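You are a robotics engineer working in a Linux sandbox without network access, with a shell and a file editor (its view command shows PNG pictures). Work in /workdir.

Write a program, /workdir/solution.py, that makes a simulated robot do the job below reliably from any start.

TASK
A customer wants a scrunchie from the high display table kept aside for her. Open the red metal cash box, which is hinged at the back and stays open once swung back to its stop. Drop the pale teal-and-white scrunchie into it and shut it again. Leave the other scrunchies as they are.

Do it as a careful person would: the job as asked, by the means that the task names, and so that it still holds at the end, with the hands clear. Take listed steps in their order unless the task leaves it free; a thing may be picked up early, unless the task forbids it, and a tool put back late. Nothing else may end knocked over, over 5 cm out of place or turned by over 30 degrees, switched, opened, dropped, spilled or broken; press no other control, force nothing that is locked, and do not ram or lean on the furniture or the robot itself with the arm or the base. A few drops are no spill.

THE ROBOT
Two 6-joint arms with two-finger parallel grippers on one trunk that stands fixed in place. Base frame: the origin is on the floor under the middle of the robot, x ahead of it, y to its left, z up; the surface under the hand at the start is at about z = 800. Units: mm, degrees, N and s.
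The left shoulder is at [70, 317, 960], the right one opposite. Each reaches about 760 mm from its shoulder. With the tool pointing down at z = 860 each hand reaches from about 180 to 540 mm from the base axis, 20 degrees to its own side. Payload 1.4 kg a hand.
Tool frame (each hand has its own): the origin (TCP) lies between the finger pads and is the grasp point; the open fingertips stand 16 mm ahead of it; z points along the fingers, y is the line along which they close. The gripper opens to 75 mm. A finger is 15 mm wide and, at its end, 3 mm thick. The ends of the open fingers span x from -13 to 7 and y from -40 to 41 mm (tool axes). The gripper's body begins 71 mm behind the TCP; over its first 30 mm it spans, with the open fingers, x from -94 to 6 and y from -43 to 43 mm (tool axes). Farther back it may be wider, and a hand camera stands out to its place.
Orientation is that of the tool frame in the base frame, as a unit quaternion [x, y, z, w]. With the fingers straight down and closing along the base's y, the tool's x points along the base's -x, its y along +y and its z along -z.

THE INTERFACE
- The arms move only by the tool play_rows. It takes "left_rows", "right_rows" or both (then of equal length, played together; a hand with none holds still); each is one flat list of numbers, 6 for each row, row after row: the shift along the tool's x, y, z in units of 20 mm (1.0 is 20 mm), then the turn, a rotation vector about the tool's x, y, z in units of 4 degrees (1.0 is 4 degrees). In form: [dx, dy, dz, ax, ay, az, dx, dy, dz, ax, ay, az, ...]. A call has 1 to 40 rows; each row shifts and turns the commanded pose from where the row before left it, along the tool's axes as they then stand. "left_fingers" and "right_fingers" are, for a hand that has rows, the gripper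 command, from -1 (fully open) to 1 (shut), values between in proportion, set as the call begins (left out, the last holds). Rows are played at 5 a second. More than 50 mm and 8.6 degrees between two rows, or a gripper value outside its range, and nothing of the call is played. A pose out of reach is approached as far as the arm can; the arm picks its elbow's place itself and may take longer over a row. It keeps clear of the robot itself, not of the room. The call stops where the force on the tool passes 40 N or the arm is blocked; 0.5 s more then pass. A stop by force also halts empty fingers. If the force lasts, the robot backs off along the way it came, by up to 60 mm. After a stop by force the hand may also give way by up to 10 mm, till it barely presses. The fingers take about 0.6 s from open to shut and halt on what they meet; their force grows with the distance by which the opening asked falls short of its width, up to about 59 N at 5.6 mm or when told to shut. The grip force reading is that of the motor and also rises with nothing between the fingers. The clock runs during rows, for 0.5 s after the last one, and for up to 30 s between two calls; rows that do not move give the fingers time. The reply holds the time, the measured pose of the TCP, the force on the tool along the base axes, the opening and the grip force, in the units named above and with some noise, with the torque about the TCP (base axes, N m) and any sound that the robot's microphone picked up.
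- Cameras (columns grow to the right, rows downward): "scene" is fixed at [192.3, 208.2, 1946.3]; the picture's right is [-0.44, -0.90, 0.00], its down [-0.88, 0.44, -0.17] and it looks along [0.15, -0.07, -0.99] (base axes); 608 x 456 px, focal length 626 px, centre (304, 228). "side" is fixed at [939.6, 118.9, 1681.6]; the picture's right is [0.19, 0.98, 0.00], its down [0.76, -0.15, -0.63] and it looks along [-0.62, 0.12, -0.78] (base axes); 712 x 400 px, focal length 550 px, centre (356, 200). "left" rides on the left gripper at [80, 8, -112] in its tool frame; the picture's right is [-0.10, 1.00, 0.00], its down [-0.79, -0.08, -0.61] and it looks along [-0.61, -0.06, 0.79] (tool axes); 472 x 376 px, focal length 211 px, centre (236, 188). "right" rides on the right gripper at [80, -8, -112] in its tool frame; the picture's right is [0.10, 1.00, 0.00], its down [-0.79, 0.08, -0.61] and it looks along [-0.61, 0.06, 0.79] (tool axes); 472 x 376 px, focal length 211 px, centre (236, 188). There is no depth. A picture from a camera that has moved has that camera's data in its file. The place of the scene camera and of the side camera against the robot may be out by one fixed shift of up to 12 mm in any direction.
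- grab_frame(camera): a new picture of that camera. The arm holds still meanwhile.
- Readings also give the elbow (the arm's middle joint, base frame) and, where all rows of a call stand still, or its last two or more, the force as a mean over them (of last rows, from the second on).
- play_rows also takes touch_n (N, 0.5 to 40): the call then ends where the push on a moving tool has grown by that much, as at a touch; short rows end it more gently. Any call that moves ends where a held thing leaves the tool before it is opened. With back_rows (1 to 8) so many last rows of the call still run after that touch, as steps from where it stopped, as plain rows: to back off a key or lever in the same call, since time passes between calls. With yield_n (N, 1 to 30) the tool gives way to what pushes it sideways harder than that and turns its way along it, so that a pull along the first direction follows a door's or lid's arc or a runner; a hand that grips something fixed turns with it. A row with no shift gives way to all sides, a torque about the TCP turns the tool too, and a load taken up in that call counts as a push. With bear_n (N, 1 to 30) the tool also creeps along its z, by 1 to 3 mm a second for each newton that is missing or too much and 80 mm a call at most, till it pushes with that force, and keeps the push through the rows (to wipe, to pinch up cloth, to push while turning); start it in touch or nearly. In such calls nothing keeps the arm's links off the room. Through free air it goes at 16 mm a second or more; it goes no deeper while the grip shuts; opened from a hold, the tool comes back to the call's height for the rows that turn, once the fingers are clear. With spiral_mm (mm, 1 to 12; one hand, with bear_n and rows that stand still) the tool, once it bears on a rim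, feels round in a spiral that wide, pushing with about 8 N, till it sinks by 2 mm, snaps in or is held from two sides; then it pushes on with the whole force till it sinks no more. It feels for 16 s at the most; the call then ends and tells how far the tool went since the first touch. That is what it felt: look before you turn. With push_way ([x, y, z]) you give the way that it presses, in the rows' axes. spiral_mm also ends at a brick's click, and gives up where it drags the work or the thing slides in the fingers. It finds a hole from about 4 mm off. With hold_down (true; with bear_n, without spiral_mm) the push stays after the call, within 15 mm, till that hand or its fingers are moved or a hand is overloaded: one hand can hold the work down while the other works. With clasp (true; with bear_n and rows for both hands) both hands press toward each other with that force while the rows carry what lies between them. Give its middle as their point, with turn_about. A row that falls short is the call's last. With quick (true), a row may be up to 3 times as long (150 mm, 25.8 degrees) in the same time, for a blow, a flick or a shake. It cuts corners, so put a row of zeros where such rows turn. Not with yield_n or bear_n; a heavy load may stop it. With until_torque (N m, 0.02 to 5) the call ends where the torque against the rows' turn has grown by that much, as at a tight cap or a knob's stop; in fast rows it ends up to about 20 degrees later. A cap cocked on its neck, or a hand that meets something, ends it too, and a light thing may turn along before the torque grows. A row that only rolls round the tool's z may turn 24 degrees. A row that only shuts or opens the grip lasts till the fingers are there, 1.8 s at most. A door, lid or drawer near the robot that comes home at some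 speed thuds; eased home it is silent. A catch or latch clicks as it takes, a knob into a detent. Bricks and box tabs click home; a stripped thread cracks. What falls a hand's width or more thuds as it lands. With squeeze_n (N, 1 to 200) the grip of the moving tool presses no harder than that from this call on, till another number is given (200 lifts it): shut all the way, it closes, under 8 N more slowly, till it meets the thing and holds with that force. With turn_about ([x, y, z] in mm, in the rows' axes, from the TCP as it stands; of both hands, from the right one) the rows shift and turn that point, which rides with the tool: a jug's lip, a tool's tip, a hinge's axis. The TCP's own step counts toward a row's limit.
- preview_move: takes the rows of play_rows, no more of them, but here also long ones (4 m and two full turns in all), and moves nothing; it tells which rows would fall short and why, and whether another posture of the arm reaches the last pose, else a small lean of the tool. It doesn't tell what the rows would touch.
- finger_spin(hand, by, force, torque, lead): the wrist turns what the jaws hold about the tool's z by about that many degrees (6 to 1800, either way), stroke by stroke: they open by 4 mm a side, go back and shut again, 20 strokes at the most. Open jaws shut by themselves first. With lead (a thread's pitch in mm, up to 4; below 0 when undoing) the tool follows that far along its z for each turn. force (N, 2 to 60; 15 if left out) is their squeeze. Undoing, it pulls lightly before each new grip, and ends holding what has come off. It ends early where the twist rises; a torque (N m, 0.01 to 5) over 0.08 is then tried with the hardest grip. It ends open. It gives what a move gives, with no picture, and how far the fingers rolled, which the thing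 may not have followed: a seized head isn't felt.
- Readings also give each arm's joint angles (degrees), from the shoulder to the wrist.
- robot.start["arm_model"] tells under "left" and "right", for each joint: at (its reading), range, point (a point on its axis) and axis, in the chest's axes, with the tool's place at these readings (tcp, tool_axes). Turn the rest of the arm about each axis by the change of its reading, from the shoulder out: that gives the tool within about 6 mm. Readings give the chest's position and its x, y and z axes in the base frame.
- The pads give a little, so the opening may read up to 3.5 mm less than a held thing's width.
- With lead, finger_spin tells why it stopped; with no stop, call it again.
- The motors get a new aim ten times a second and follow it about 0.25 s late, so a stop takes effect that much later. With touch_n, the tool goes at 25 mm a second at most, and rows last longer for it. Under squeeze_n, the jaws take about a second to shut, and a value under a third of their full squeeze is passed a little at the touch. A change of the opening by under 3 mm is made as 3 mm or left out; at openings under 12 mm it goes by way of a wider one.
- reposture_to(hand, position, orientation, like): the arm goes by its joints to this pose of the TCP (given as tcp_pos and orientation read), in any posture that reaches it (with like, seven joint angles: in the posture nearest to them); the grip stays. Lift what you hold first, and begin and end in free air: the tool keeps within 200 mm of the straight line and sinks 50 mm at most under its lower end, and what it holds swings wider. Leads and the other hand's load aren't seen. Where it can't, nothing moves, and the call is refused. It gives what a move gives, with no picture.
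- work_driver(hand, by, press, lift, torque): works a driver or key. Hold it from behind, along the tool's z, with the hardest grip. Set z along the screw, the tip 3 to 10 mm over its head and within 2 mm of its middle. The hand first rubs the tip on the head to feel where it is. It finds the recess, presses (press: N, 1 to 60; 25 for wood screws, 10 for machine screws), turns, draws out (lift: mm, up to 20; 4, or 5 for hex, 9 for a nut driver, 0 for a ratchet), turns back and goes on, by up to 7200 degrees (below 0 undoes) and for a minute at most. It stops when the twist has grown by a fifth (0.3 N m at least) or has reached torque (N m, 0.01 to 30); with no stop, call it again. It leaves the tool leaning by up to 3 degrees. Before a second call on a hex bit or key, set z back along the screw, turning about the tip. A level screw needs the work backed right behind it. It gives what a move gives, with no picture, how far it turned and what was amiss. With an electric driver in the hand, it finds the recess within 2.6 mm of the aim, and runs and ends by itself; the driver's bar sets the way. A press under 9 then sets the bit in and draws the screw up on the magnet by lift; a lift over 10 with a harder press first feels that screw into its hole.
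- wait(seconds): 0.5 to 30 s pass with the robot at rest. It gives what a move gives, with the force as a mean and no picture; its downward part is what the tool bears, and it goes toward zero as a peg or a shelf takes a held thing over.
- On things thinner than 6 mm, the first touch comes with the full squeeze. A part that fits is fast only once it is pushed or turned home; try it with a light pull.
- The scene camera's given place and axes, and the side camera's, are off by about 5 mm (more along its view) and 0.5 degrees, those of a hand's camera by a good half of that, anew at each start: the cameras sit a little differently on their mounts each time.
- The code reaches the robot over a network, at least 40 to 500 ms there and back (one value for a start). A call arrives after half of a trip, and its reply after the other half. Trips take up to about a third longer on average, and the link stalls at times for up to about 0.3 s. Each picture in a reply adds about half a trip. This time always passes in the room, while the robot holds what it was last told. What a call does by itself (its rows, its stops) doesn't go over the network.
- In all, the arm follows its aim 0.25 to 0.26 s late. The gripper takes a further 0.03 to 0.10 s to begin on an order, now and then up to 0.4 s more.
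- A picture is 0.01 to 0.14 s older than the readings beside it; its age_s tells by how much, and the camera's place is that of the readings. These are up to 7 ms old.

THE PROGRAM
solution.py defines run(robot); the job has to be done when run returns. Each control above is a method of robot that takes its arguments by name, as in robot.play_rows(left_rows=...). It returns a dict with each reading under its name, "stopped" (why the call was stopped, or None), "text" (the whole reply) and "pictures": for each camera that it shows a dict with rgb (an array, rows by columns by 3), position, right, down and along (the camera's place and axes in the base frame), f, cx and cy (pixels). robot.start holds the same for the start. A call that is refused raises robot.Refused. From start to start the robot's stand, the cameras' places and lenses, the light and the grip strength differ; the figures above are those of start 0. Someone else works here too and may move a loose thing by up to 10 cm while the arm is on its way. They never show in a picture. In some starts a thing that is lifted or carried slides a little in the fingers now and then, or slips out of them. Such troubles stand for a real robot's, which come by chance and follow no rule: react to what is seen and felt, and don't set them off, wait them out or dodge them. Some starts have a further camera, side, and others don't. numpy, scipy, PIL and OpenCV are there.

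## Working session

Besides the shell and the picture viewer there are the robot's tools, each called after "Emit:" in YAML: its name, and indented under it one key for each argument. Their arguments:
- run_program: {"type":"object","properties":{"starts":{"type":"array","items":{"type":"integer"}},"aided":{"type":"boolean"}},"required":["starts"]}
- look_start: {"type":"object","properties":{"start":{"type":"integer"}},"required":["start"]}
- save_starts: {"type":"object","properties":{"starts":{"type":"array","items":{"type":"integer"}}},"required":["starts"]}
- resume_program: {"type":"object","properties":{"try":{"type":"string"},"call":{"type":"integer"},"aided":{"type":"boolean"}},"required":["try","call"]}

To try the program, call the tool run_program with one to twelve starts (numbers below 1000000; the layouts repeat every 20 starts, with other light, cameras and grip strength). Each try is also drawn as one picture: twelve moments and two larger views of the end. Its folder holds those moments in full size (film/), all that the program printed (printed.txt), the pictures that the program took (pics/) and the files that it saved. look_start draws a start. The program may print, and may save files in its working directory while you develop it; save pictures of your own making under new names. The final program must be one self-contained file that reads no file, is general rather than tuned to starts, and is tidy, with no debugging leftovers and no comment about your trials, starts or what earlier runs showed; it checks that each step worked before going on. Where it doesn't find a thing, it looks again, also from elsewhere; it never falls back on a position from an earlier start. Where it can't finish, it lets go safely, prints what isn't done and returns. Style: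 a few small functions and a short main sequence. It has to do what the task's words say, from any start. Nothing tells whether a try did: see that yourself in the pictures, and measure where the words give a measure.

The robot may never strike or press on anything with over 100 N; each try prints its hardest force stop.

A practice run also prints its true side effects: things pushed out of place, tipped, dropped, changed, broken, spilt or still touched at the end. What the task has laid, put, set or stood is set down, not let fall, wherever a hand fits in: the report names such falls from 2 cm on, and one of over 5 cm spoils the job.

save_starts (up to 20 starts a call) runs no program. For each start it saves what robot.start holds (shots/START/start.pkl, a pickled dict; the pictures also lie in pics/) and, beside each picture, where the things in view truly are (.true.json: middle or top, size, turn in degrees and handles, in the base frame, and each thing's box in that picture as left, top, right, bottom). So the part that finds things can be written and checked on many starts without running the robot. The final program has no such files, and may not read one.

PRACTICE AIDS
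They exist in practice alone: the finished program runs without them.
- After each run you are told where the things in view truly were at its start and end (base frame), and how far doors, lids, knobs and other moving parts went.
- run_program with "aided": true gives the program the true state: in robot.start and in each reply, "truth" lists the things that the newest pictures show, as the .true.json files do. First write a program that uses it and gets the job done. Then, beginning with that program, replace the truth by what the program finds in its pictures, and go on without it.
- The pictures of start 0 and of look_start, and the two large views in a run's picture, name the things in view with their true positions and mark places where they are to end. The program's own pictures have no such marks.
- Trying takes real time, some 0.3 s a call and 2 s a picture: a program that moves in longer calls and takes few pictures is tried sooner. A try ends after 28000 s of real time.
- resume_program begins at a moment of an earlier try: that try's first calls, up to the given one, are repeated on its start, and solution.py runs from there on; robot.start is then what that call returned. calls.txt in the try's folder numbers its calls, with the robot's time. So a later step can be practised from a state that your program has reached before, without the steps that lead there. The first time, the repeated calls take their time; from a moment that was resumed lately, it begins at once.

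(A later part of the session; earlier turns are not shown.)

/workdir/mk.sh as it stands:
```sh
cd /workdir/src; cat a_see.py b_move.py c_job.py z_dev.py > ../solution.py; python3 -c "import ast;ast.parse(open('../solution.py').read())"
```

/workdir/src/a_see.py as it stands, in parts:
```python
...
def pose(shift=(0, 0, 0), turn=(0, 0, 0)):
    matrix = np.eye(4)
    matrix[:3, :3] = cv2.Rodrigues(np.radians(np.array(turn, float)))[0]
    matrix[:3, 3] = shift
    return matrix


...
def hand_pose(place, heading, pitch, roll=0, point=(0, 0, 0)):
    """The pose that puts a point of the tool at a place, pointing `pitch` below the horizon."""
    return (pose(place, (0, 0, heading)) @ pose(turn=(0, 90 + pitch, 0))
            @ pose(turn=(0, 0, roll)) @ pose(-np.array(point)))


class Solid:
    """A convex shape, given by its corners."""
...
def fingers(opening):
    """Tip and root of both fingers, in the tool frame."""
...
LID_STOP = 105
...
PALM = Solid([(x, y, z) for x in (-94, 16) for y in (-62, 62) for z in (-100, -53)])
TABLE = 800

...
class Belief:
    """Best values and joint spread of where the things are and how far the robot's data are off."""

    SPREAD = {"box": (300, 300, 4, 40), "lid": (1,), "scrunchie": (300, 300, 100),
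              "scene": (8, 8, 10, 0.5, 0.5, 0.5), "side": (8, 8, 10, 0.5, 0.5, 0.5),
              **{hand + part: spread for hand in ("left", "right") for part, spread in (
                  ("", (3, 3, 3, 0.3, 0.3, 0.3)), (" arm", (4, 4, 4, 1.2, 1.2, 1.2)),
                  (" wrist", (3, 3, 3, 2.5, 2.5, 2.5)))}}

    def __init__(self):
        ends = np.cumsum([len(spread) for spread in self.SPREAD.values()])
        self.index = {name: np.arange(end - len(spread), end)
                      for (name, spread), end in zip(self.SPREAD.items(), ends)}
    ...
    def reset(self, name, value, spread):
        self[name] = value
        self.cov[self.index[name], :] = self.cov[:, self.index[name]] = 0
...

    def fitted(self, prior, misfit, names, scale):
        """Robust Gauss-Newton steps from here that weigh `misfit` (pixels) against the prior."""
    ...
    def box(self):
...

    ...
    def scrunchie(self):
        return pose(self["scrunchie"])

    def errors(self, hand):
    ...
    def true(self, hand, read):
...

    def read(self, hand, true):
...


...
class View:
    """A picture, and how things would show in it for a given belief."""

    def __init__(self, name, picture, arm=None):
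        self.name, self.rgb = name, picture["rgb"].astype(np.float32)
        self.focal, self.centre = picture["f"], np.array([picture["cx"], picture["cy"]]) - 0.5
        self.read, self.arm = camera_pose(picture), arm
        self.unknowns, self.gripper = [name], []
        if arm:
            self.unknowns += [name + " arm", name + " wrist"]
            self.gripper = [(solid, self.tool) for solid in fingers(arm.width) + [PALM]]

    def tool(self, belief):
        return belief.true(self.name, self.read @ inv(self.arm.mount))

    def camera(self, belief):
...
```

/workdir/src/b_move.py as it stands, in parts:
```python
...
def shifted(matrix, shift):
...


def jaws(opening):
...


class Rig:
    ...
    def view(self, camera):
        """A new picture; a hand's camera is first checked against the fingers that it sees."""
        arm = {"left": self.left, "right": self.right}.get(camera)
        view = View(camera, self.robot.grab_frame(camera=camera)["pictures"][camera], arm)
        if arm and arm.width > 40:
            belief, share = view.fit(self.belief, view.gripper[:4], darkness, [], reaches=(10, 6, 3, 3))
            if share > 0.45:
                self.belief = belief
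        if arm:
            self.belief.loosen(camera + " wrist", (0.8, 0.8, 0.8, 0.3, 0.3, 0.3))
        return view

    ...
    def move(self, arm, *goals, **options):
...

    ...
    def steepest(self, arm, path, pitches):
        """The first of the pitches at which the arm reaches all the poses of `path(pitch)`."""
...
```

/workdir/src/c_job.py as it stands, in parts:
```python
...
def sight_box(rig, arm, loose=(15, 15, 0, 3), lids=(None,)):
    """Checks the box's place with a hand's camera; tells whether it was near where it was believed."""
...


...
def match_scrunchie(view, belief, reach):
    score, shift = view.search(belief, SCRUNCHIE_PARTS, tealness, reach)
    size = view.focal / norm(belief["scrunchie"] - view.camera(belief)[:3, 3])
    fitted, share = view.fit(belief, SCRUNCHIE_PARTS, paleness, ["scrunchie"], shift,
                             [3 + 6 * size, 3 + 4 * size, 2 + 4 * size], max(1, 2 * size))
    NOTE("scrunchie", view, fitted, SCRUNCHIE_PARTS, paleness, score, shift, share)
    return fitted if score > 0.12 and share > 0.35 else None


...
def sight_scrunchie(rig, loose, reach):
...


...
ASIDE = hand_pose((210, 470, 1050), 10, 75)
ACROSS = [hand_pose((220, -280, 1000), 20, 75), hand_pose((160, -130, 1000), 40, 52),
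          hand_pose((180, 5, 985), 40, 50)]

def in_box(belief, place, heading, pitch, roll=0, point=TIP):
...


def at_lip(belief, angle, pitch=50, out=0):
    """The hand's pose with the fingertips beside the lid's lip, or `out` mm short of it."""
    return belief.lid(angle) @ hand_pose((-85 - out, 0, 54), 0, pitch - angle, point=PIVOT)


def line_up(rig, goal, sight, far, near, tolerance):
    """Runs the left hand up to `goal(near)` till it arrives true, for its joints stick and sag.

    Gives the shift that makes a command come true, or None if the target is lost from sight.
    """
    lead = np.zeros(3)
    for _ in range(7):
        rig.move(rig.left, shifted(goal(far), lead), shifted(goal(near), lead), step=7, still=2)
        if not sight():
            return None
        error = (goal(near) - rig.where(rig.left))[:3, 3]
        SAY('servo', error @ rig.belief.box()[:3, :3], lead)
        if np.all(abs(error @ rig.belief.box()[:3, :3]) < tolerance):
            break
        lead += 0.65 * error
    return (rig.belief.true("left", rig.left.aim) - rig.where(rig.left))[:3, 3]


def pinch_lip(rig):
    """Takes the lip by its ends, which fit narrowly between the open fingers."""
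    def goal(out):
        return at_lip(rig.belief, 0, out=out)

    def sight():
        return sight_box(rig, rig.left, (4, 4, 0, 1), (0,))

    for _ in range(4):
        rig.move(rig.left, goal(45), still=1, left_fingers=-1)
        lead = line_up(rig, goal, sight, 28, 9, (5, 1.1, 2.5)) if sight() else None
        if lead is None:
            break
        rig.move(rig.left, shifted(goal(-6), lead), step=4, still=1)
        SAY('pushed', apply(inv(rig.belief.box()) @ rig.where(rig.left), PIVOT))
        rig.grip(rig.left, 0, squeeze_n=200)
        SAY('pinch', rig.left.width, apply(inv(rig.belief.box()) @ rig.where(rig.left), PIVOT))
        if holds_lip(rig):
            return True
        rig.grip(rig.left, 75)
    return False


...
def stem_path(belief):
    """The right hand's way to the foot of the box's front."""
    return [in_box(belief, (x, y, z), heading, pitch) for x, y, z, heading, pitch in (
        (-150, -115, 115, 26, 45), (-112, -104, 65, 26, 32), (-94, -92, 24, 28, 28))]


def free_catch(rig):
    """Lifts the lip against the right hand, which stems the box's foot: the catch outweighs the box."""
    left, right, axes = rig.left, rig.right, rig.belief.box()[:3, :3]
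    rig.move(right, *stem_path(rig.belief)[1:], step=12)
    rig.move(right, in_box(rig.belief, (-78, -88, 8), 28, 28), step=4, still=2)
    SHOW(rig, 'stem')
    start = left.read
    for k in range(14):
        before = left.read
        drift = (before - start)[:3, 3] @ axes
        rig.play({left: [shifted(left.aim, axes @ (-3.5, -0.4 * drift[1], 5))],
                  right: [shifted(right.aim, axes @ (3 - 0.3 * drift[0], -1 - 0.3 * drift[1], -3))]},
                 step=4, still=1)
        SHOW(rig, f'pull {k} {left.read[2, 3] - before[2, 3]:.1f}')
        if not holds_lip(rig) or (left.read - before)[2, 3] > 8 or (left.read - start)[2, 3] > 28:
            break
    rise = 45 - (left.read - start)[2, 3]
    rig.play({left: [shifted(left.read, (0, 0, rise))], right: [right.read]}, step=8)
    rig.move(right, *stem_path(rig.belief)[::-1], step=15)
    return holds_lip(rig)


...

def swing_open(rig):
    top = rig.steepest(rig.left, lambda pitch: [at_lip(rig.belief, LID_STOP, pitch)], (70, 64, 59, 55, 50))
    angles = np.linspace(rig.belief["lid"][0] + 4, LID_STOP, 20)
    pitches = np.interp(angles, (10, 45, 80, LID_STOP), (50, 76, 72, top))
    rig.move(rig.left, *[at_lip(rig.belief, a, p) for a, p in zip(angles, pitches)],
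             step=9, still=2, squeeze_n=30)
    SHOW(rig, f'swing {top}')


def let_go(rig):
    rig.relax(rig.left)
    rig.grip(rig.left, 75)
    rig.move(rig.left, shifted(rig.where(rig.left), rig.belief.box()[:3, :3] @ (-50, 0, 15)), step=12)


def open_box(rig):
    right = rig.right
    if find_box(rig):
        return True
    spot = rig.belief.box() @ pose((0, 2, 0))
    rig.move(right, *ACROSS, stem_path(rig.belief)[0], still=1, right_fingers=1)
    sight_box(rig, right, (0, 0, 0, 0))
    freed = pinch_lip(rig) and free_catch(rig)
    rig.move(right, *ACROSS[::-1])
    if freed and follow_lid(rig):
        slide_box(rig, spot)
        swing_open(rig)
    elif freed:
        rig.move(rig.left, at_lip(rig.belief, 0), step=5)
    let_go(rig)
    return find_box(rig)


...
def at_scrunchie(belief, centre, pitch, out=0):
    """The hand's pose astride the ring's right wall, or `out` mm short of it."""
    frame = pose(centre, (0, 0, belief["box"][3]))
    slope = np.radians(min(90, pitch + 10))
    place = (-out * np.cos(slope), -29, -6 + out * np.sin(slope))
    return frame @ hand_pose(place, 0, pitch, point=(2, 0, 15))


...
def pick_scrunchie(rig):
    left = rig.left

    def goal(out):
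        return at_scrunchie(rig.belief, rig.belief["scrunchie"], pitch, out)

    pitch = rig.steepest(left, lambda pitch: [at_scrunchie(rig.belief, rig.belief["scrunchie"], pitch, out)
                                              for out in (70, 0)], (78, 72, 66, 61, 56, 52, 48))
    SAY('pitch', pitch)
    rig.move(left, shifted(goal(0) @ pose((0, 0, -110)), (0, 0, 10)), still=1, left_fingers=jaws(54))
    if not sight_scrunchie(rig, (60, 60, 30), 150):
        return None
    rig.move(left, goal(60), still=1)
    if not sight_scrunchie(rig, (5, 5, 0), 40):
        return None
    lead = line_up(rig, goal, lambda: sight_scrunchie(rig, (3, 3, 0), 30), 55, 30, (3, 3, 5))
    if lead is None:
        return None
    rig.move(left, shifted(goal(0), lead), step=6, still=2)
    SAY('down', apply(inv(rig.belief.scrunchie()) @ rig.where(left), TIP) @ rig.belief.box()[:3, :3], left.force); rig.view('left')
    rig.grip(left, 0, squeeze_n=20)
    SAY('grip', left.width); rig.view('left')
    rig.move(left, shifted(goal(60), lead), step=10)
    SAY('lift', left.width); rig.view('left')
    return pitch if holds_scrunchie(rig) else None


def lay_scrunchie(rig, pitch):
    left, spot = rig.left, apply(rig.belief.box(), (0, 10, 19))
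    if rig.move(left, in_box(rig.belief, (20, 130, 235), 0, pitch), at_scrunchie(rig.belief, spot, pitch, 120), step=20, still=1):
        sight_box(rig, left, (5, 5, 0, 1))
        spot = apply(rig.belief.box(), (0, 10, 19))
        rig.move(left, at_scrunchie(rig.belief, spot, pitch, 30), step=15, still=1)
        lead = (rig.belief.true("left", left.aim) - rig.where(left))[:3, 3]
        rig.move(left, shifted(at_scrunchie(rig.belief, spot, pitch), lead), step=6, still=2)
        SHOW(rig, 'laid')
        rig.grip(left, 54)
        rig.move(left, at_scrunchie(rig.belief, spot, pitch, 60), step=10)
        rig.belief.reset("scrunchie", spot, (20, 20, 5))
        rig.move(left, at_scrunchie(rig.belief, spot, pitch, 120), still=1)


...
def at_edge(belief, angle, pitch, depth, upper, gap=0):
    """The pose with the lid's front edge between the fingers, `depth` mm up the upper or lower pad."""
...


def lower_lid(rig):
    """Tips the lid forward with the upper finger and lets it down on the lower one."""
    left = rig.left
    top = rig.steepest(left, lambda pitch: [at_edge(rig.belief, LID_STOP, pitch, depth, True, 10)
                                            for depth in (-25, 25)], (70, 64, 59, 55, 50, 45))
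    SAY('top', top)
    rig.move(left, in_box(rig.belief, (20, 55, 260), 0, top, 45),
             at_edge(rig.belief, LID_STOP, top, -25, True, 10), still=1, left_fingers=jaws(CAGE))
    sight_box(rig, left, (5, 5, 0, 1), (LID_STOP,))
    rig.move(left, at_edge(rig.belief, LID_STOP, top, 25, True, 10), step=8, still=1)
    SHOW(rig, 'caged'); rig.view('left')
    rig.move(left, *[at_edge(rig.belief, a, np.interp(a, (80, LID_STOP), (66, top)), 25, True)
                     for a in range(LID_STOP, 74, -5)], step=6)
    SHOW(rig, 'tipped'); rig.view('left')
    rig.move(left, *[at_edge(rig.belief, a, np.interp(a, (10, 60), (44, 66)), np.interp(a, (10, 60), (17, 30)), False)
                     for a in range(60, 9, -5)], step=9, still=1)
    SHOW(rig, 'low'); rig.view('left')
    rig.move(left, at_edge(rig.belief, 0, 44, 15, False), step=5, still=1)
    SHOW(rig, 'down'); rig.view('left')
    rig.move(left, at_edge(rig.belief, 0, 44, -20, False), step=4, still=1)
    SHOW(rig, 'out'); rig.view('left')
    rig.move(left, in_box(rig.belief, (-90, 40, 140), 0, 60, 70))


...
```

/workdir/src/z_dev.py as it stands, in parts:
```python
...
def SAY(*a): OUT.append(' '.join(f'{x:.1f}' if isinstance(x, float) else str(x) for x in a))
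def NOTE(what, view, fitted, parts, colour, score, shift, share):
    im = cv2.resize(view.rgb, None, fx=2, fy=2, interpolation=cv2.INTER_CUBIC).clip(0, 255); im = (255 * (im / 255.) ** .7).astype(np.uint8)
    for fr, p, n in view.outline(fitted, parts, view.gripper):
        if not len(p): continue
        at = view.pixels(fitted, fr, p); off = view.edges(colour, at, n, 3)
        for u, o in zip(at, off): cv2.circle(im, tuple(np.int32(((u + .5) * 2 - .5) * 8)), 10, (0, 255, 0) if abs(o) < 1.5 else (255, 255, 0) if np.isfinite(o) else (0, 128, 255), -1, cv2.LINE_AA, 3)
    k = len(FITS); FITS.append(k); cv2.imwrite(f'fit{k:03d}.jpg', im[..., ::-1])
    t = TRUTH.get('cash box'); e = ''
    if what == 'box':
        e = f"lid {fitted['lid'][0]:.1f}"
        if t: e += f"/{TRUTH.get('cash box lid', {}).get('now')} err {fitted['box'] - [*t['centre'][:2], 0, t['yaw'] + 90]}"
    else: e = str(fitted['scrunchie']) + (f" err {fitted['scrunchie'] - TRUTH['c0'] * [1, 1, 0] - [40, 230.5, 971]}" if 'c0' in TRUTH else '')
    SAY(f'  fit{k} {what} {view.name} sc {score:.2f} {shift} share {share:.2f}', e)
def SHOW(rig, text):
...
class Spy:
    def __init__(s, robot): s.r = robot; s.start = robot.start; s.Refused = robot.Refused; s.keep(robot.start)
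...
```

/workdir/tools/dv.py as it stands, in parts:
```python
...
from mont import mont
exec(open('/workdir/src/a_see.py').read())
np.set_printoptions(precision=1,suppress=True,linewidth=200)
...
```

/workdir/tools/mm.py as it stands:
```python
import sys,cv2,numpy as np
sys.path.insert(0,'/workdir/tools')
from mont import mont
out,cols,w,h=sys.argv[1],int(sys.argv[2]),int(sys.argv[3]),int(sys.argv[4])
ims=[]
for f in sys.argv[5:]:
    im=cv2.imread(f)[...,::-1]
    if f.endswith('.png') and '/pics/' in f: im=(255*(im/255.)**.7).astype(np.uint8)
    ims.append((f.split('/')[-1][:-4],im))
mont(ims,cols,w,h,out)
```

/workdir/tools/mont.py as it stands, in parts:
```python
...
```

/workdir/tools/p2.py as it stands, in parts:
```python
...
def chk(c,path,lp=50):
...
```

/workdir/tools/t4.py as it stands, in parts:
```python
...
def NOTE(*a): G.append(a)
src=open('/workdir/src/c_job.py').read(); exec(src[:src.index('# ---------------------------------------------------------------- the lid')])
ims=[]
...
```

```bash
cd /workdir/tools; cat > p3.py <<'E'
from p2 import *
W0=[((220,-280,1000),20,75),((160,-140,1000),40,52)]
for W in ([(-215,-165,165,30,50),(-150,-125,115,26,45),(-112,-106,65,30,34),(-94,-94,24,32,30),(-78,-80,5,32,30)],
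          [(-205,-160,140,32,45),(-135,-120,85,30,38),(-94,-96,24,32,30)],
          [(-200,-165,130,35,42),(-130,-120,75,32,36),(-94,-96,24,32,30)]):
    print(W)
    for c in((386,172,800),(457,243,800)):
        chk(c,W0[1:]+W)
E
python3 p3.py | sed "s/'//g"
```

```text
[(-215, -165, 165, 30, 50), (-150, -125, 115, 26, 45), (-112, -106, 65, 30, 34), (-94, -94, 24, 32, 30), (-78, -80, 5, 32, 30)]
{cam_table: 230, pole: 31, hb: 165, bag: 98, plat: 115, left: 70} [ 68. -19. 126.  36. 107.  22.]
{cam_table: 162, pole: 27, hb: 99, bag: 45, plat: 71, left: 9} [ 64.  -3. 128.  13. 109.  20.]
{cam_table: 96, pole: 29, hb: 67, bag: 27, plat: 7, left: 9} [ 62.   8. 139. -21. 107.  12.]
{cam_table: 52, pole: 30, hb: 52, bag: 21, plat: 7, left: 23} [ 60.  20. 141. -40. 105.   9.]
{cam_table: 33, pole: 33, hb: 36, bag: 27, plat: 25, left: -2} [ 60.  28. 136. -43. 105.   9.]
{cam_table: 230, pole: 31, hb: 165, bag: 98, plat: 127, left: 92} [ 61.   2. 109.  31. 103.  16.]
{cam_table: 162, pole: 27, hb: 99, bag: 45, plat: 87, left: 37} [ 59.  17. 105.  15. 106.  16.]
{cam_table: 96, pole: 29, hb: 67, bag: 27, plat: 70, left: 37} [ 58.  26. 115. -15. 104.   9.]
{cam_table: 52, pole: 30, hb: 52, bag: 21, plat: 77, left: 23} [ 57.  35. 115. -30. 102.   7.]
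{cam_table: 33, pole: 36, hb: 36, bag: 27, plat: 96, left: -2} [ 56.  41. 110. -30. 102.   7.]
[(-205, -160, 140, 32, 45), (-135, -120, 85, 30, 38), (-94, -96, 24, 32, 30)]
{cam_table: 200, pole: 30, hb: 154, bag: 97, plat: 94, left: 68} [ 68. -20. 135.  22. 107.  18.]
{cam_table: 125, pole: 25, hb: 87, bag: 42, plat: 22, left: 31} [ 63.  -0. 138.  -8. 107.  14.]
{cam_table: 52, pole: 25, hb: 52, bag: 23, plat: 2, left: 24} [ 60.  20. 141. -40. 105.   9.]
{cam_table: 200, pole: 30, hb: 154, bag: 97, plat: 98, left: 92} [ 61.   2. 118.  17. 103.  13.]
{cam_table: 125, pole: 25, hb: 87, bag: 42, plat: 66, left: 53} [ 58.  19. 115.  -5. 103.  11.]
{cam_table: 52, pole: 25, hb: 52, bag: 23, plat: 67, left: 24} [ 56.  35. 116. -30. 102.   7.]
[(-200, -165, 130, 35, 42), (-130, -120, 75, 32, 36), (-94, -96, 24, 32, 30)]
{cam_table: 187, pole: 25, hb: 150, bag: 96, plat: 78, left: 77} [ 66. -22. 141.  15. 105.  13.]
{cam_table: 112, pole: 19, hb: 83, bag: 39, plat: 9, left: 42} [ 62.   1. 141. -15. 105.  11.]
{cam_table: 52, pole: 20, hb: 52, bag: 24, plat: 3, left: 24} [ 60.  20. 141. -40. 105.   9.]
{cam_table: 187, pole: 25, hb: 150, bag: 96, plat: 83, left: 102} [ 59.   0. 124.   9. 100.   9.]
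{cam_table: 112, pole: 19, hb: 83, bag: 39, plat: 63, left: 53} [ 57.  20. 118. -11. 102.   9.]
{cam_table: 52, pole: 20, hb: 52, bag: 24, plat: 69, left: 24} [ 56.  35. 116. -30. 102.   7.]
```

```bash
cd /workdir; python3 - <<'E'
s=open('src/a_see.py').read()
s=s.replace('''TABLE = 800''','''CAMERA = Solid([(x, y, z) for x in (-80, 105) for y in (-34, 34) for z in (-170, -95)])
TABLE = 800''')
s=s.replace('''    def __init__(self, name, picture, arm=None):''','''    def __init__(self, name, picture, arm=None, other=None):''')
s=s.replace('''            self.gripper = [(solid, self.tool) for solid in fingers(arm.width) + [PALM]]
''','''            self.gripper = [(solid, self.tool) for solid in fingers(arm.width) + [PALM]]
        if other:
            self.gripper += [(solid, lambda belief: belief.true(other.side, other.read))
                             for solid in fingers(other.width) + [PALM, CAMERA]]
''')
open('src/a_see.py','w').write(s)
s=open('src/b_move.py').read()
s=s.replace('''        view = View(camera, self.robot.grab_frame(camera=camera)["pictures"][camera], arm)
''','''        picture = self.robot.grab_frame(camera=camera)["pictures"][camera]
        view = View(camera, picture, arm, None if arm is self.left else self.left)
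''')
open('src/b_move.py','w').write(s)
s=open('src/c_job.py').read()
s=s.replace('''ACROSS = [hand_pose((220, -280, 1000), 20, 75), hand_pose((160, -130, 1000), 40, 52),
          hand_pose((180, 5, 985), 40, 50)]''','''ACROSS = [hand_pose((220, -280, 1000), 20, 75), hand_pose((160, -140, 1000), 40, 52)]''')
s=s.replace('''    """The right hand's way to the foot of the box's front."""
    return [in_box(belief, (x, y, z), heading, pitch) for x, y, z, heading, pitch in (
        (-150, -115, 115, 26, 45), (-112, -104, 65, 26, 32), (-94, -92, 24, 28, 28))]''','''    """The right hand's way to the foot of the box's front, close to the trunk and clear of the displays."""
    return ACROSS + [in_box(belief, (x, y, z), heading, pitch) for x, y, z, heading, pitch in (
        (-205, -160, 140, 32, 45), (-135, -118, 85, 30, 38), (-94, -94, 24, 31, 30))]''')
s=s.replace('''    rig.move(right, *stem_path(rig.belief)[1:], step=12)
    rig.move(right, in_box(rig.belief, (-78, -88, 8), 28, 28), step=4, still=2)
''','''    rig.move(right, *stem_path(rig.belief)[:-1], still=1, right_fingers=1)
    sight_box(rig, right, (0, 0, 0, 0))
    rig.move(right, stem_path(rig.belief)[-1], step=12)
    rig.move(right, in_box(rig.belief, (-78, -88, 8), 31, 30), step=4, still=2)
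''')
s=s.replace("rig.move(right, *stem_path(rig.belief)[::-1], step=15)","rig.move(right, *stem_path(rig.belief)[::-1], step=20)")
s=s.replace('''    rig.move(right, *ACROSS, stem_path(rig.belief)[0], still=1, right_fingers=1)
    sight_box(rig, right, (0, 0, 0, 0))
''','').replace('''    rig.move(right, *ACROSS[::-1])
''','').replace('''def open_box(rig):
    right = rig.right
''','''def open_box(rig):
''')
s=s.replace('''        rig.move(rig.left, shifted(goal(far), lead), shifted(goal(near), lead), step=7, still=2)
        if not sight():
            return None
''','''        run_up = [shifted(goal(out), lead) for out in (far, near)]
        if not (rig.move(rig.left, *run_up, step=7, still=2) and sight()):
            return None
''')
s=s.replace('''        return sight_box(rig, rig.left, (4, 4, 0, 1), (0,))
''','''        return sight_box(rig, rig.left, (1, 1, 0, 0.2), (0,))
''').replace('''        lead = line_up(rig, goal, sight, 28, 9, (5, 1.1, 2.5)) if sight() else None
''','''        found = sight_box(rig, rig.left, (6, 6, 0, 1.5), (0,))
        lead = line_up(rig, goal, sight, 28, 9, (5, 1.1, 2.5)) if found else None
''')
open('src/c_job.py','w').write(s)
s=open('src/z_dev.py').read()
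s=s.replace("SAY(f'  fit{k} {what} {view.name} sc {score:.2f} {shift} share {share:.2f}', e)","SAY(f'  fit{k} {what[:3]} {view.name} {score:.2f} {np.array(shift)} sh {share:.2f}', e)")
s=s.replace("x[:110]","x.replace('out of reach, approached as far as the arm can', 'OOR')[:100]")
open('src/z_dev.py','w').write(s)
E
sh mk.sh
```

```text
(no output)
```

Emit:
run_program:
  starts: [3]
  aided: true

```text
start 3: the program ran to its end; ended at 147 s after 80 calls; force stops 0; side effects: none; picture: runs/023_start3/film.png
truly, at the start (base frame, mm): scrunchie middle [426.0, 403.0, 971.0], turned -10.0 degrees; cash box middle [386.0, 172.0, 826.0], turned -79.0 degrees; zip pouch middle [432.0, -236.0, 857.0], turned 100.0 degrees; shoe riser middle [444.0, -478.0, 828.0], turned 100.0 degrees; sneaker middle [445.0, -483.0, 904.0], turned 94.0 degrees; scrunchie middle [387.0, 432.0, 943.0], turned -110.0 degrees; scrunchie middle [418.0, 531.0, 943.0], turned -160.0 degrees; quilted handbag middle [414.0, -46.0, 880.0], turned 100.0 degrees; woven shoulder bag middle [365.0, -59.0, 1072.0], turned 100.0 degrees; pedestal tray middle [451.0, 463.0, 873.0], turned 100.0 degrees; scrunchie middle [456.0, 492.0, 971.0], turned -60.0 degrees; visor middle [618.0, -192.0, 836.0], turned 96.0 degrees; sneaker middle [585.0, -471.0, 848.0], turned 92.0 degrees; scrunchie middle [488.0, 398.0, 943.0], turned 100.0 degrees; scrunchie middle [514.0, 495.0, 943.0], turned 150.0 degrees; sweater on a hanger middle [85.0, 871.0, 941.0], turned 86.0 degrees
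truly, at the end (base frame, mm): scrunchie middle [382.0, 183.0, 817.0], turned -9.0 degrees; cash box middle [382.0, 172.0, 827.0], turned -77.0 degrees; cash box lid middle [379.0, 171.0, 876.0], turned to -0.0 degrees (shut 0.0, open 105.0); woven shoulder bag middle [365.0, -59.0, 1072.0], turned 100.0 degrees; quilted handbag middle [414.0, -46.0, 880.0], turned 100.0 degrees; zip pouch middle [432.0, -236.0, 857.0], turned 100.0 degrees; scrunchie middle [387.0, 433.0, 943.0], turned -110.0 degrees; scrunchie middle [488.0, 399.0, 943.0], turned 99.0 degrees; sneaker middle [445.0, -483.0, 904.0], turned 94.0 degrees; shoe riser middle [444.0, -478.0, 828.0], turned 100.0 degrees; pedestal tray middle [451.0, 463.0, 873.0], turned 100.0 degrees; trucker cap middle [414.0, -24.0, 1292.0], turned 110.0 degrees; scrunchie middle [456.0, 492.0, 971.0], turned -60.0 degrees; scrunchie middle [418.0, 531.0, 943.0], turned -160.0 degrees; scrunchie middle [514.0, 495.0, 943.0], turned 150.0 degrees; sunglasses middle [563.0, 419.0, 826.0], turned 82.0 degrees
truly, parts that move: cash box lid turns from 0 (shut) to 105 (open) degrees: -0 at the start, -0 to 105 on the way, -0 at the end
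```

```bash
cd /workdir; head -120 runs/023_start3/out.txt; cat runs/023_start3/printed.txt
```

```text
  fit0 box scene 0.81 [1.8 1.7] sh 1.00 lid -0.4/None err [15.9 -0.5 -1.6 -0.1]
  fit1 box side 0.82 [1.8] sh 1.00 lid 0.2/None err [10.3 -2.5 -2.2 -0. ]
  fit2 scr scene 0.36 [-64 -28] sh 0.98 [429.1 393.9 990.4] err [ 3.1 -8.6 19.4]
  fit3 scr side 0.33 [0 8] sh 1.00 [434.7 396.9 972. ] err [ 8.7 -5.6  1. ]
  fit4 box left 0.53 [1.3 0.7] sh 0.78 lid 0.2/-0.0 err [ 2.3 -6.3 -0.9 -0.2]
  fit5 box left 0.56 [1.4] sh 0.79 lid -0.4/-0.0 err [ -2.4 -11.5  -0.9   0.9]
  fit6 box left 0.60 [1.3] sh 0.72 lid -0.3/-0.0 err [-1.7 -8.9 -0.5  1.1]
servo [ 4.5 -1.3  2.2] [0. 0. 0.]
  fit7 box left 0.60 [1.3] sh 0.71 lid -0.4/-0.0 err [-1.4 -8.7 -0.4  1. ]
servo [-0.6 -1.4  0.1] [ 3.  -0.2  1.5]
  fit8 box left 0.60 [1.3] sh 0.68 lid -0.5/-0.0 err [-1.2 -8.5 -0.4  0.9]
servo [-0.6 -1.8  0.2] [ 2.8 -1.2  1.5]
  fit9 box left 0.62 [1.4] sh 0.78 lid -0.6/-0.0 err [-1.1 -8.4 -0.4  0.8]
servo [ 0.3 -0.7 -0.1] [ 2.7 -2.4  1.6]
pushed [-86.4   0.4  50.4]
pinch 69.6 [-86.5   0.7  50.2]
  fit10 box right 0.52 [1.1] sh 0.52 lid -0.6/-0.0 err [ 0.3 -1.8  0.9  0.7]
stem  l [-90.3   0.6  47.1] F[-5.   3.1  1.1] w69.6 r [-86.4 -89.3   3.4] F[-4.5 -2.1  2.5] w0.0 box [0. 0. 1.] 0.0 0 lid -0.0
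pull 0 0.5  l [-91.3  -0.4  47.6] F[ 0.9  0.3 -5. ] w69.6 r [-85.9 -86.7   1.8] F[-5.5 -1.9  2.2] w0.0 box [ 1.  -0.2  1. ] 0.0 0 lid 0.0
pull 1 1.5  l [-92.2  -1.3  49.1] F[ 4.8 -1.5 -9.7] w69.6 r [-85.7 -81.9   1.8] F[-6.3 -1.9  3.6] w0.0 box [0. 0. 1.] 0.0 0 lid 0.4
pull 2 10.0  l [-91.5  -2.1  59.3] F[ 4.7  0.9 -5.9] w69.7 r [-84.2 -77.8   1.6] F[-8.5 -2.   5.2] w0.0 box [0.2 1.  1. ] 1.0 0 lid 3.8
foot 1.0
  fit11 box left 0.65 [1.3] sh 0.63 lid 10.6/12.4 err [ 0.5 -4.8  0.9  1. ]
slide [ 4.2 -1.5] [ 4.1 -4.7]  l [-88.3   1.5  84.2] F[ 1.8 -1.9 -4.8] w69.8 box [-2.7  1.7  1. ] 1.0 0 lid 12.4
  ! 33 stopped in row 34 (left hand): the held thing left the tool; the commanded pose is now the measured 
swing 70  l [ 83.7  -0.9 223.2] F[ 6.4 -3.   4.9] w38.9 box [-4.9  1.1  1. ] 2.0 0 lid 105.0
  fit12 box left 0.56 [1.  1.4] sh 0.84 lid 105.1/105.0 err [ 0.5 -3.7  0.7 -0.2]
open True
  fit13 scr scene 0.32 [0 0] sh 0.84 [429.7 399.4 978.5] err [ 3.7 -3.1  7.5]
  fit14 scr side 0.35 [0 0] sh 1.00 [430.9 400.3 975.3] err [ 4.9 -2.2  4.3]
pitch 78
  ! 43 left hand OOR: row 6 (row 6: joint 4 at its end (1 is at the shoulder); short by 11.0 mm and 1.0 deg
  fit15 scr left 0.30 [12  0] sh 0.73 [419.3 412.  985. ] err [-6.7  9.5 14. ]
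  fit16 scr left 0.35 [-4  0] sh 0.82 [421.5 410.7 983.3] err [-4.5  8.2 12.3]
  fit17 scr left 0.33 [ 0 -4] sh 0.84 [421.6 410.2 982.9] err [-4.4  7.7 11.9]
servo [ 0.3 -2.2  2.9] [0. 0. 0.]
down [ -1.9 -27.4  -7.5] [5.2 1.6 2.7]
grip 17.8
lift 13.9
  fit18 box left 0.47 [1.4] sh 0.91 lid 106.6/105.0 err [-0.8 -0.1  0.6 -1. ]
laid  l [ -0.2 -18.6  18.6] F[ 0.7 -1.5  7.5] w13.9 box [-4.9  1.   1. ] 2.0 0 lid 105.0
  fit19 scr left 0.31 [0 4] sh 0.86 [396.5 187.9 807.4] err [ -29.5 -214.6 -163.6]
in box [19.5 12.1  3.3]
stow True
top 70
  fit20 box left 0.55 [1.2] sh 0.69 lid 103.5/105.0 err [8.3 3.9 4.4 0. ]
caged  l [137.6  55.1 178.5] F[-0.4 -0.2  2.3] w61.9 box [-4.9  1.1  1. ] 2.0 0 lid 105.0
tipped  l [ 49.8  55.5 181.5] F[ 3.9 -2.5  1. ] w61.9 box [-4.9  1.1  1. ] 2.0 0 lid 74.7
low  l [-51.3  59.6  86.2] F[-0.1  1.5  0.4] w62.1 box [-4.9  1.1  1. ] 2.0 0 lid 7.8
down  l [-51.   60.7  76.3] F[-8.8  0.7 10.7] w62.5 box [-3.9  0.9  1. ] 2.0 0 lid 3.8
  ! 74 stopped in row 6 (left hand): the held thing left the tool; the commanded pose is now the measured o
out  l [-61.8  59.4  80.9] F[ 0.4  1.2 -0.3] w62.0 box [-3.9  0.9  1. ] 2.0 0 lid 3.4
  ! 76 heard: click
  fit21 box left 0.53 [1.3 0.7] sh 0.76 lid 0.2/-0.0 err [ 3.7 -2.9  4.8  0.7]
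  fit22 box left 0.64 [1.4 0.7] sh 0.81 lid 0.2/-0.0 err [ 2.4 -5.   4.8  0.5]
shut True
end  l [-78.1   1.2 185. ] F[ 1.6  0.  -1.4] w74.9 box [-3.9  0.9  1. ] 2.0 0 lid -0.0
```

```bash
cd /workdir; R=runs/023_start3; ls $R/pics/*left.png | tail -15 | xargs -n1 basename | tr '\n' ' '; P=($(ls $R/pics/*left.png | tail -15)); python3 tools/mm.py view/a.png 4 470 376 $R/fit015.jpg $R/fit017.jpg ${P[1]} ${P[2]} ${P[3]} $R/fit018.jpg $R/fit019.jpg $R/fit020.jpg ${P[8]} ${P[9]} ${P[10]} ${P[11]}
```

```text
058_left.png 060_left.png 063_left.png 065_left.png 068_left.png 070_left.png 078_left.png 082_left.png 084_left.png 087_left.png 089_left.png 092_left.png 094_left.png 098_left.png 100_left.png 
```

View /workdir/view/a.png

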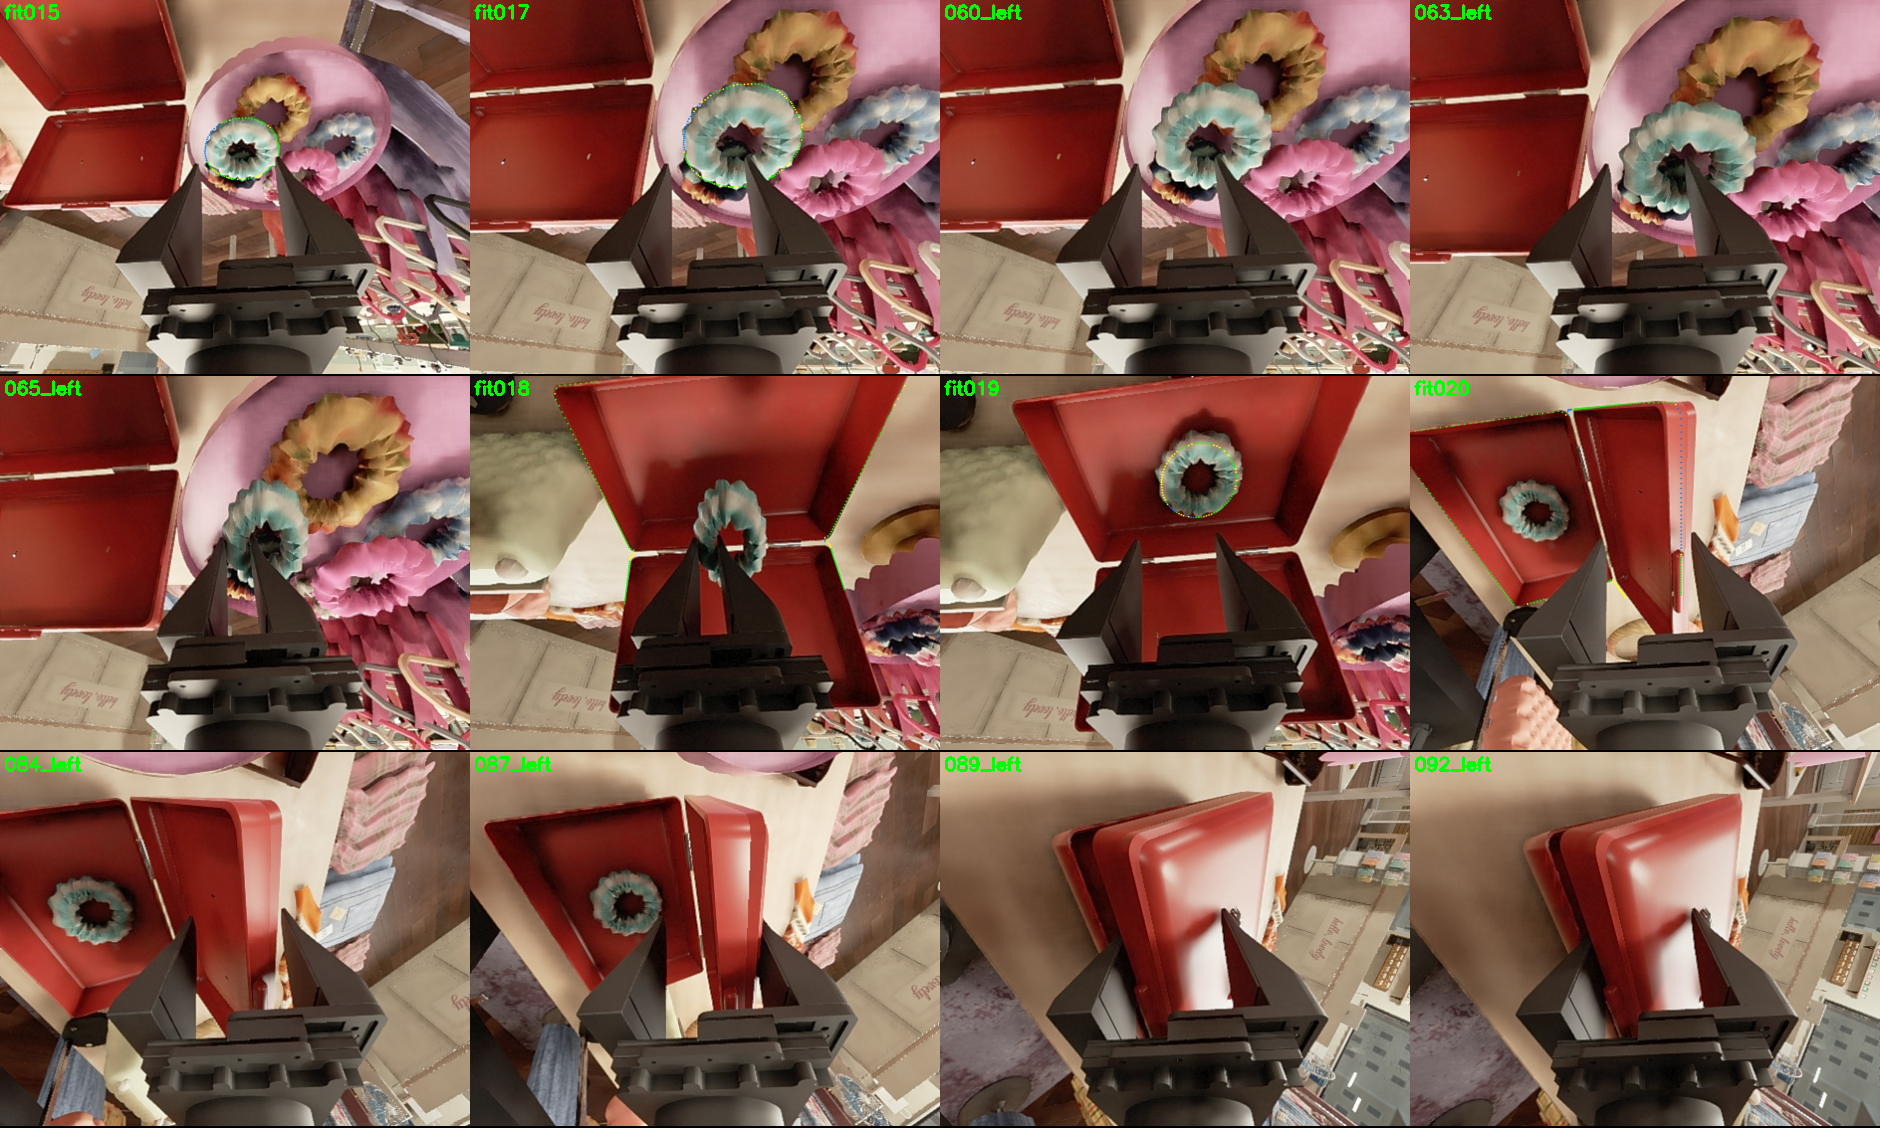

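```bash
cd /workdir; python3 - <<'E'
s=open('src/a_see.py').read()
s=s.replace('''"scrunchie": (300, 300, 100),
''','''"scrunchie": (300, 300, 100), "ruffle": (2,),
''').replace('''        return pose(self["scrunchie"])
''','''        return pose(self["scrunchie"]) @ np.diag([1 + self["ruffle"][0] / 100] * 3 + [1])
''')
open('src/a_see.py','w').write(s)
s=open('src/c_job.py').read()
s=s.replace('''paleness, ["scrunchie"], shift,''','''paleness, ["scrunchie", "ruffle"], shift,''')
s=s.replace("(-85 - out, 0, 54), 0, pitch - angle","(-85 - out, 0, 56), 0, pitch - angle")
a=s.index('def swing_open'); b=s.index('def let_go')
s=s[:a]+'''def swing_open(rig):
    """Takes the lip along its arc. The hand tilts along as far as it can, or it rolls off the lip."""
    steep, last = (rig.steepest(rig.left, lambda pitch: [at_lip(rig.belief, angle + 2, pitch + 2)],
                                range(82, 45, -6)) for angle in (85, LID_STOP))
    angles = np.linspace(rig.belief["lid"][0] + 4, LID_STOP, 20)
    pitches = np.interp(angles, (10, 45, 85, LID_STOP), (50, 78, steep, last))
    rig.move(rig.left, *[at_lip(rig.belief, a, p) for a, p in zip(angles, pitches)],
             step=10, still=2, squeeze_n=30)
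    SHOW(rig, f'swing {steep} {last}')


'''+s[b:]
s=s.replace("place = (-out * np.cos(slope), -29, -6 + out * np.sin(slope))","place = (-out * np.cos(slope), -29, -11 + out * np.sin(slope))")
a=s.index('    pitch = rig.steepest(left, lambda pitch: [at_scrunchie'); b=s.index('    lead = line_up(rig, goal, lambda: sight_scr')
s=s[:a]+'''    def looks(pitch):
        above = at_scrunchie(rig.belief, rig.belief["scrunchie"], pitch, 80)
        return [shifted(above, rig.belief.box()[:3, :3] @ (-20, side, 0)) for side in (80, 0)]

    pitch = rig.steepest(left, lambda pitch: looks(pitch) + [at_scrunchie(rig.belief, rig.belief["scrunchie"], pitch, 55)],
                         range(78, 45, -5))
    SAY('pitch', pitch)
    rig.belief.reset("ruffle", 2, 4)
    for k, loose, reach in ((0, (60, 60, 30), 150), (1, (1, 1, 0), 40)):
        rig.move(left, looks(pitch)[k], still=1, left_fingers=jaws(54))
        if not sight_scrunchie(rig, loose, reach):
            return None
'''+s[b:]
s=s.replace("sight_scrunchie(rig, (3, 3, 0), 30), 55, 30, (3, 3, 5))","sight_scrunchie(rig, (1, 1, 0), 30), 60, 35, (3, 3, 5))")
s=s.replace("(0, 10, 19)","(0, 10, 22)")
s=s.replace('''    rig.move(left, at_edge(rig.belief, 0, 44, 15, False), step=5, still=1)
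    SHOW(rig, 'down'); rig.view('left')
    rig.move(left, at_edge(rig.belief, 0, 44, -20, False), step=4, still=1)
    SHOW(rig, 'out'); rig.view('left')
''','''    rig.move(left, at_edge(rig.belief, 3, 44, 15, False), step=5, still=1)
    SHOW(rig, 'down')
    for _ in range(2):
        if rig.move(left, at_edge(rig.belief, 1, 44, -22, False), step=4, left_fingers=-1):
            break
    SHOW(rig, 'out')
''').replace("; rig.view('left')\n    rig.move(left, *[at_edge","\n    rig.move(left, *[at_edge").replace("SHOW(rig, 'low'); rig.view('left')","SHOW(rig, 'low')")
open('src/c_job.py','w').write(s)
s=open('src/z_dev.py').read()
s=s.replace("else: e = str(fitted['scrunchie']) +","else: e = str(fitted['ruffle']) +")
open('src/z_dev.py','w').write(s)
E
sh mk.sh; cat > tools/o.sh <<'E'
# compact view of a run's logs
for d in /workdir/runs/$1*; do echo "== $(basename $d) $(cat $d/printed.txt | tail -5)"; grep -E "$2" $d/out.txt | grep -v "would fall short" | cut -c1-${3:-150}; done
E
```

```text
(no output)
```

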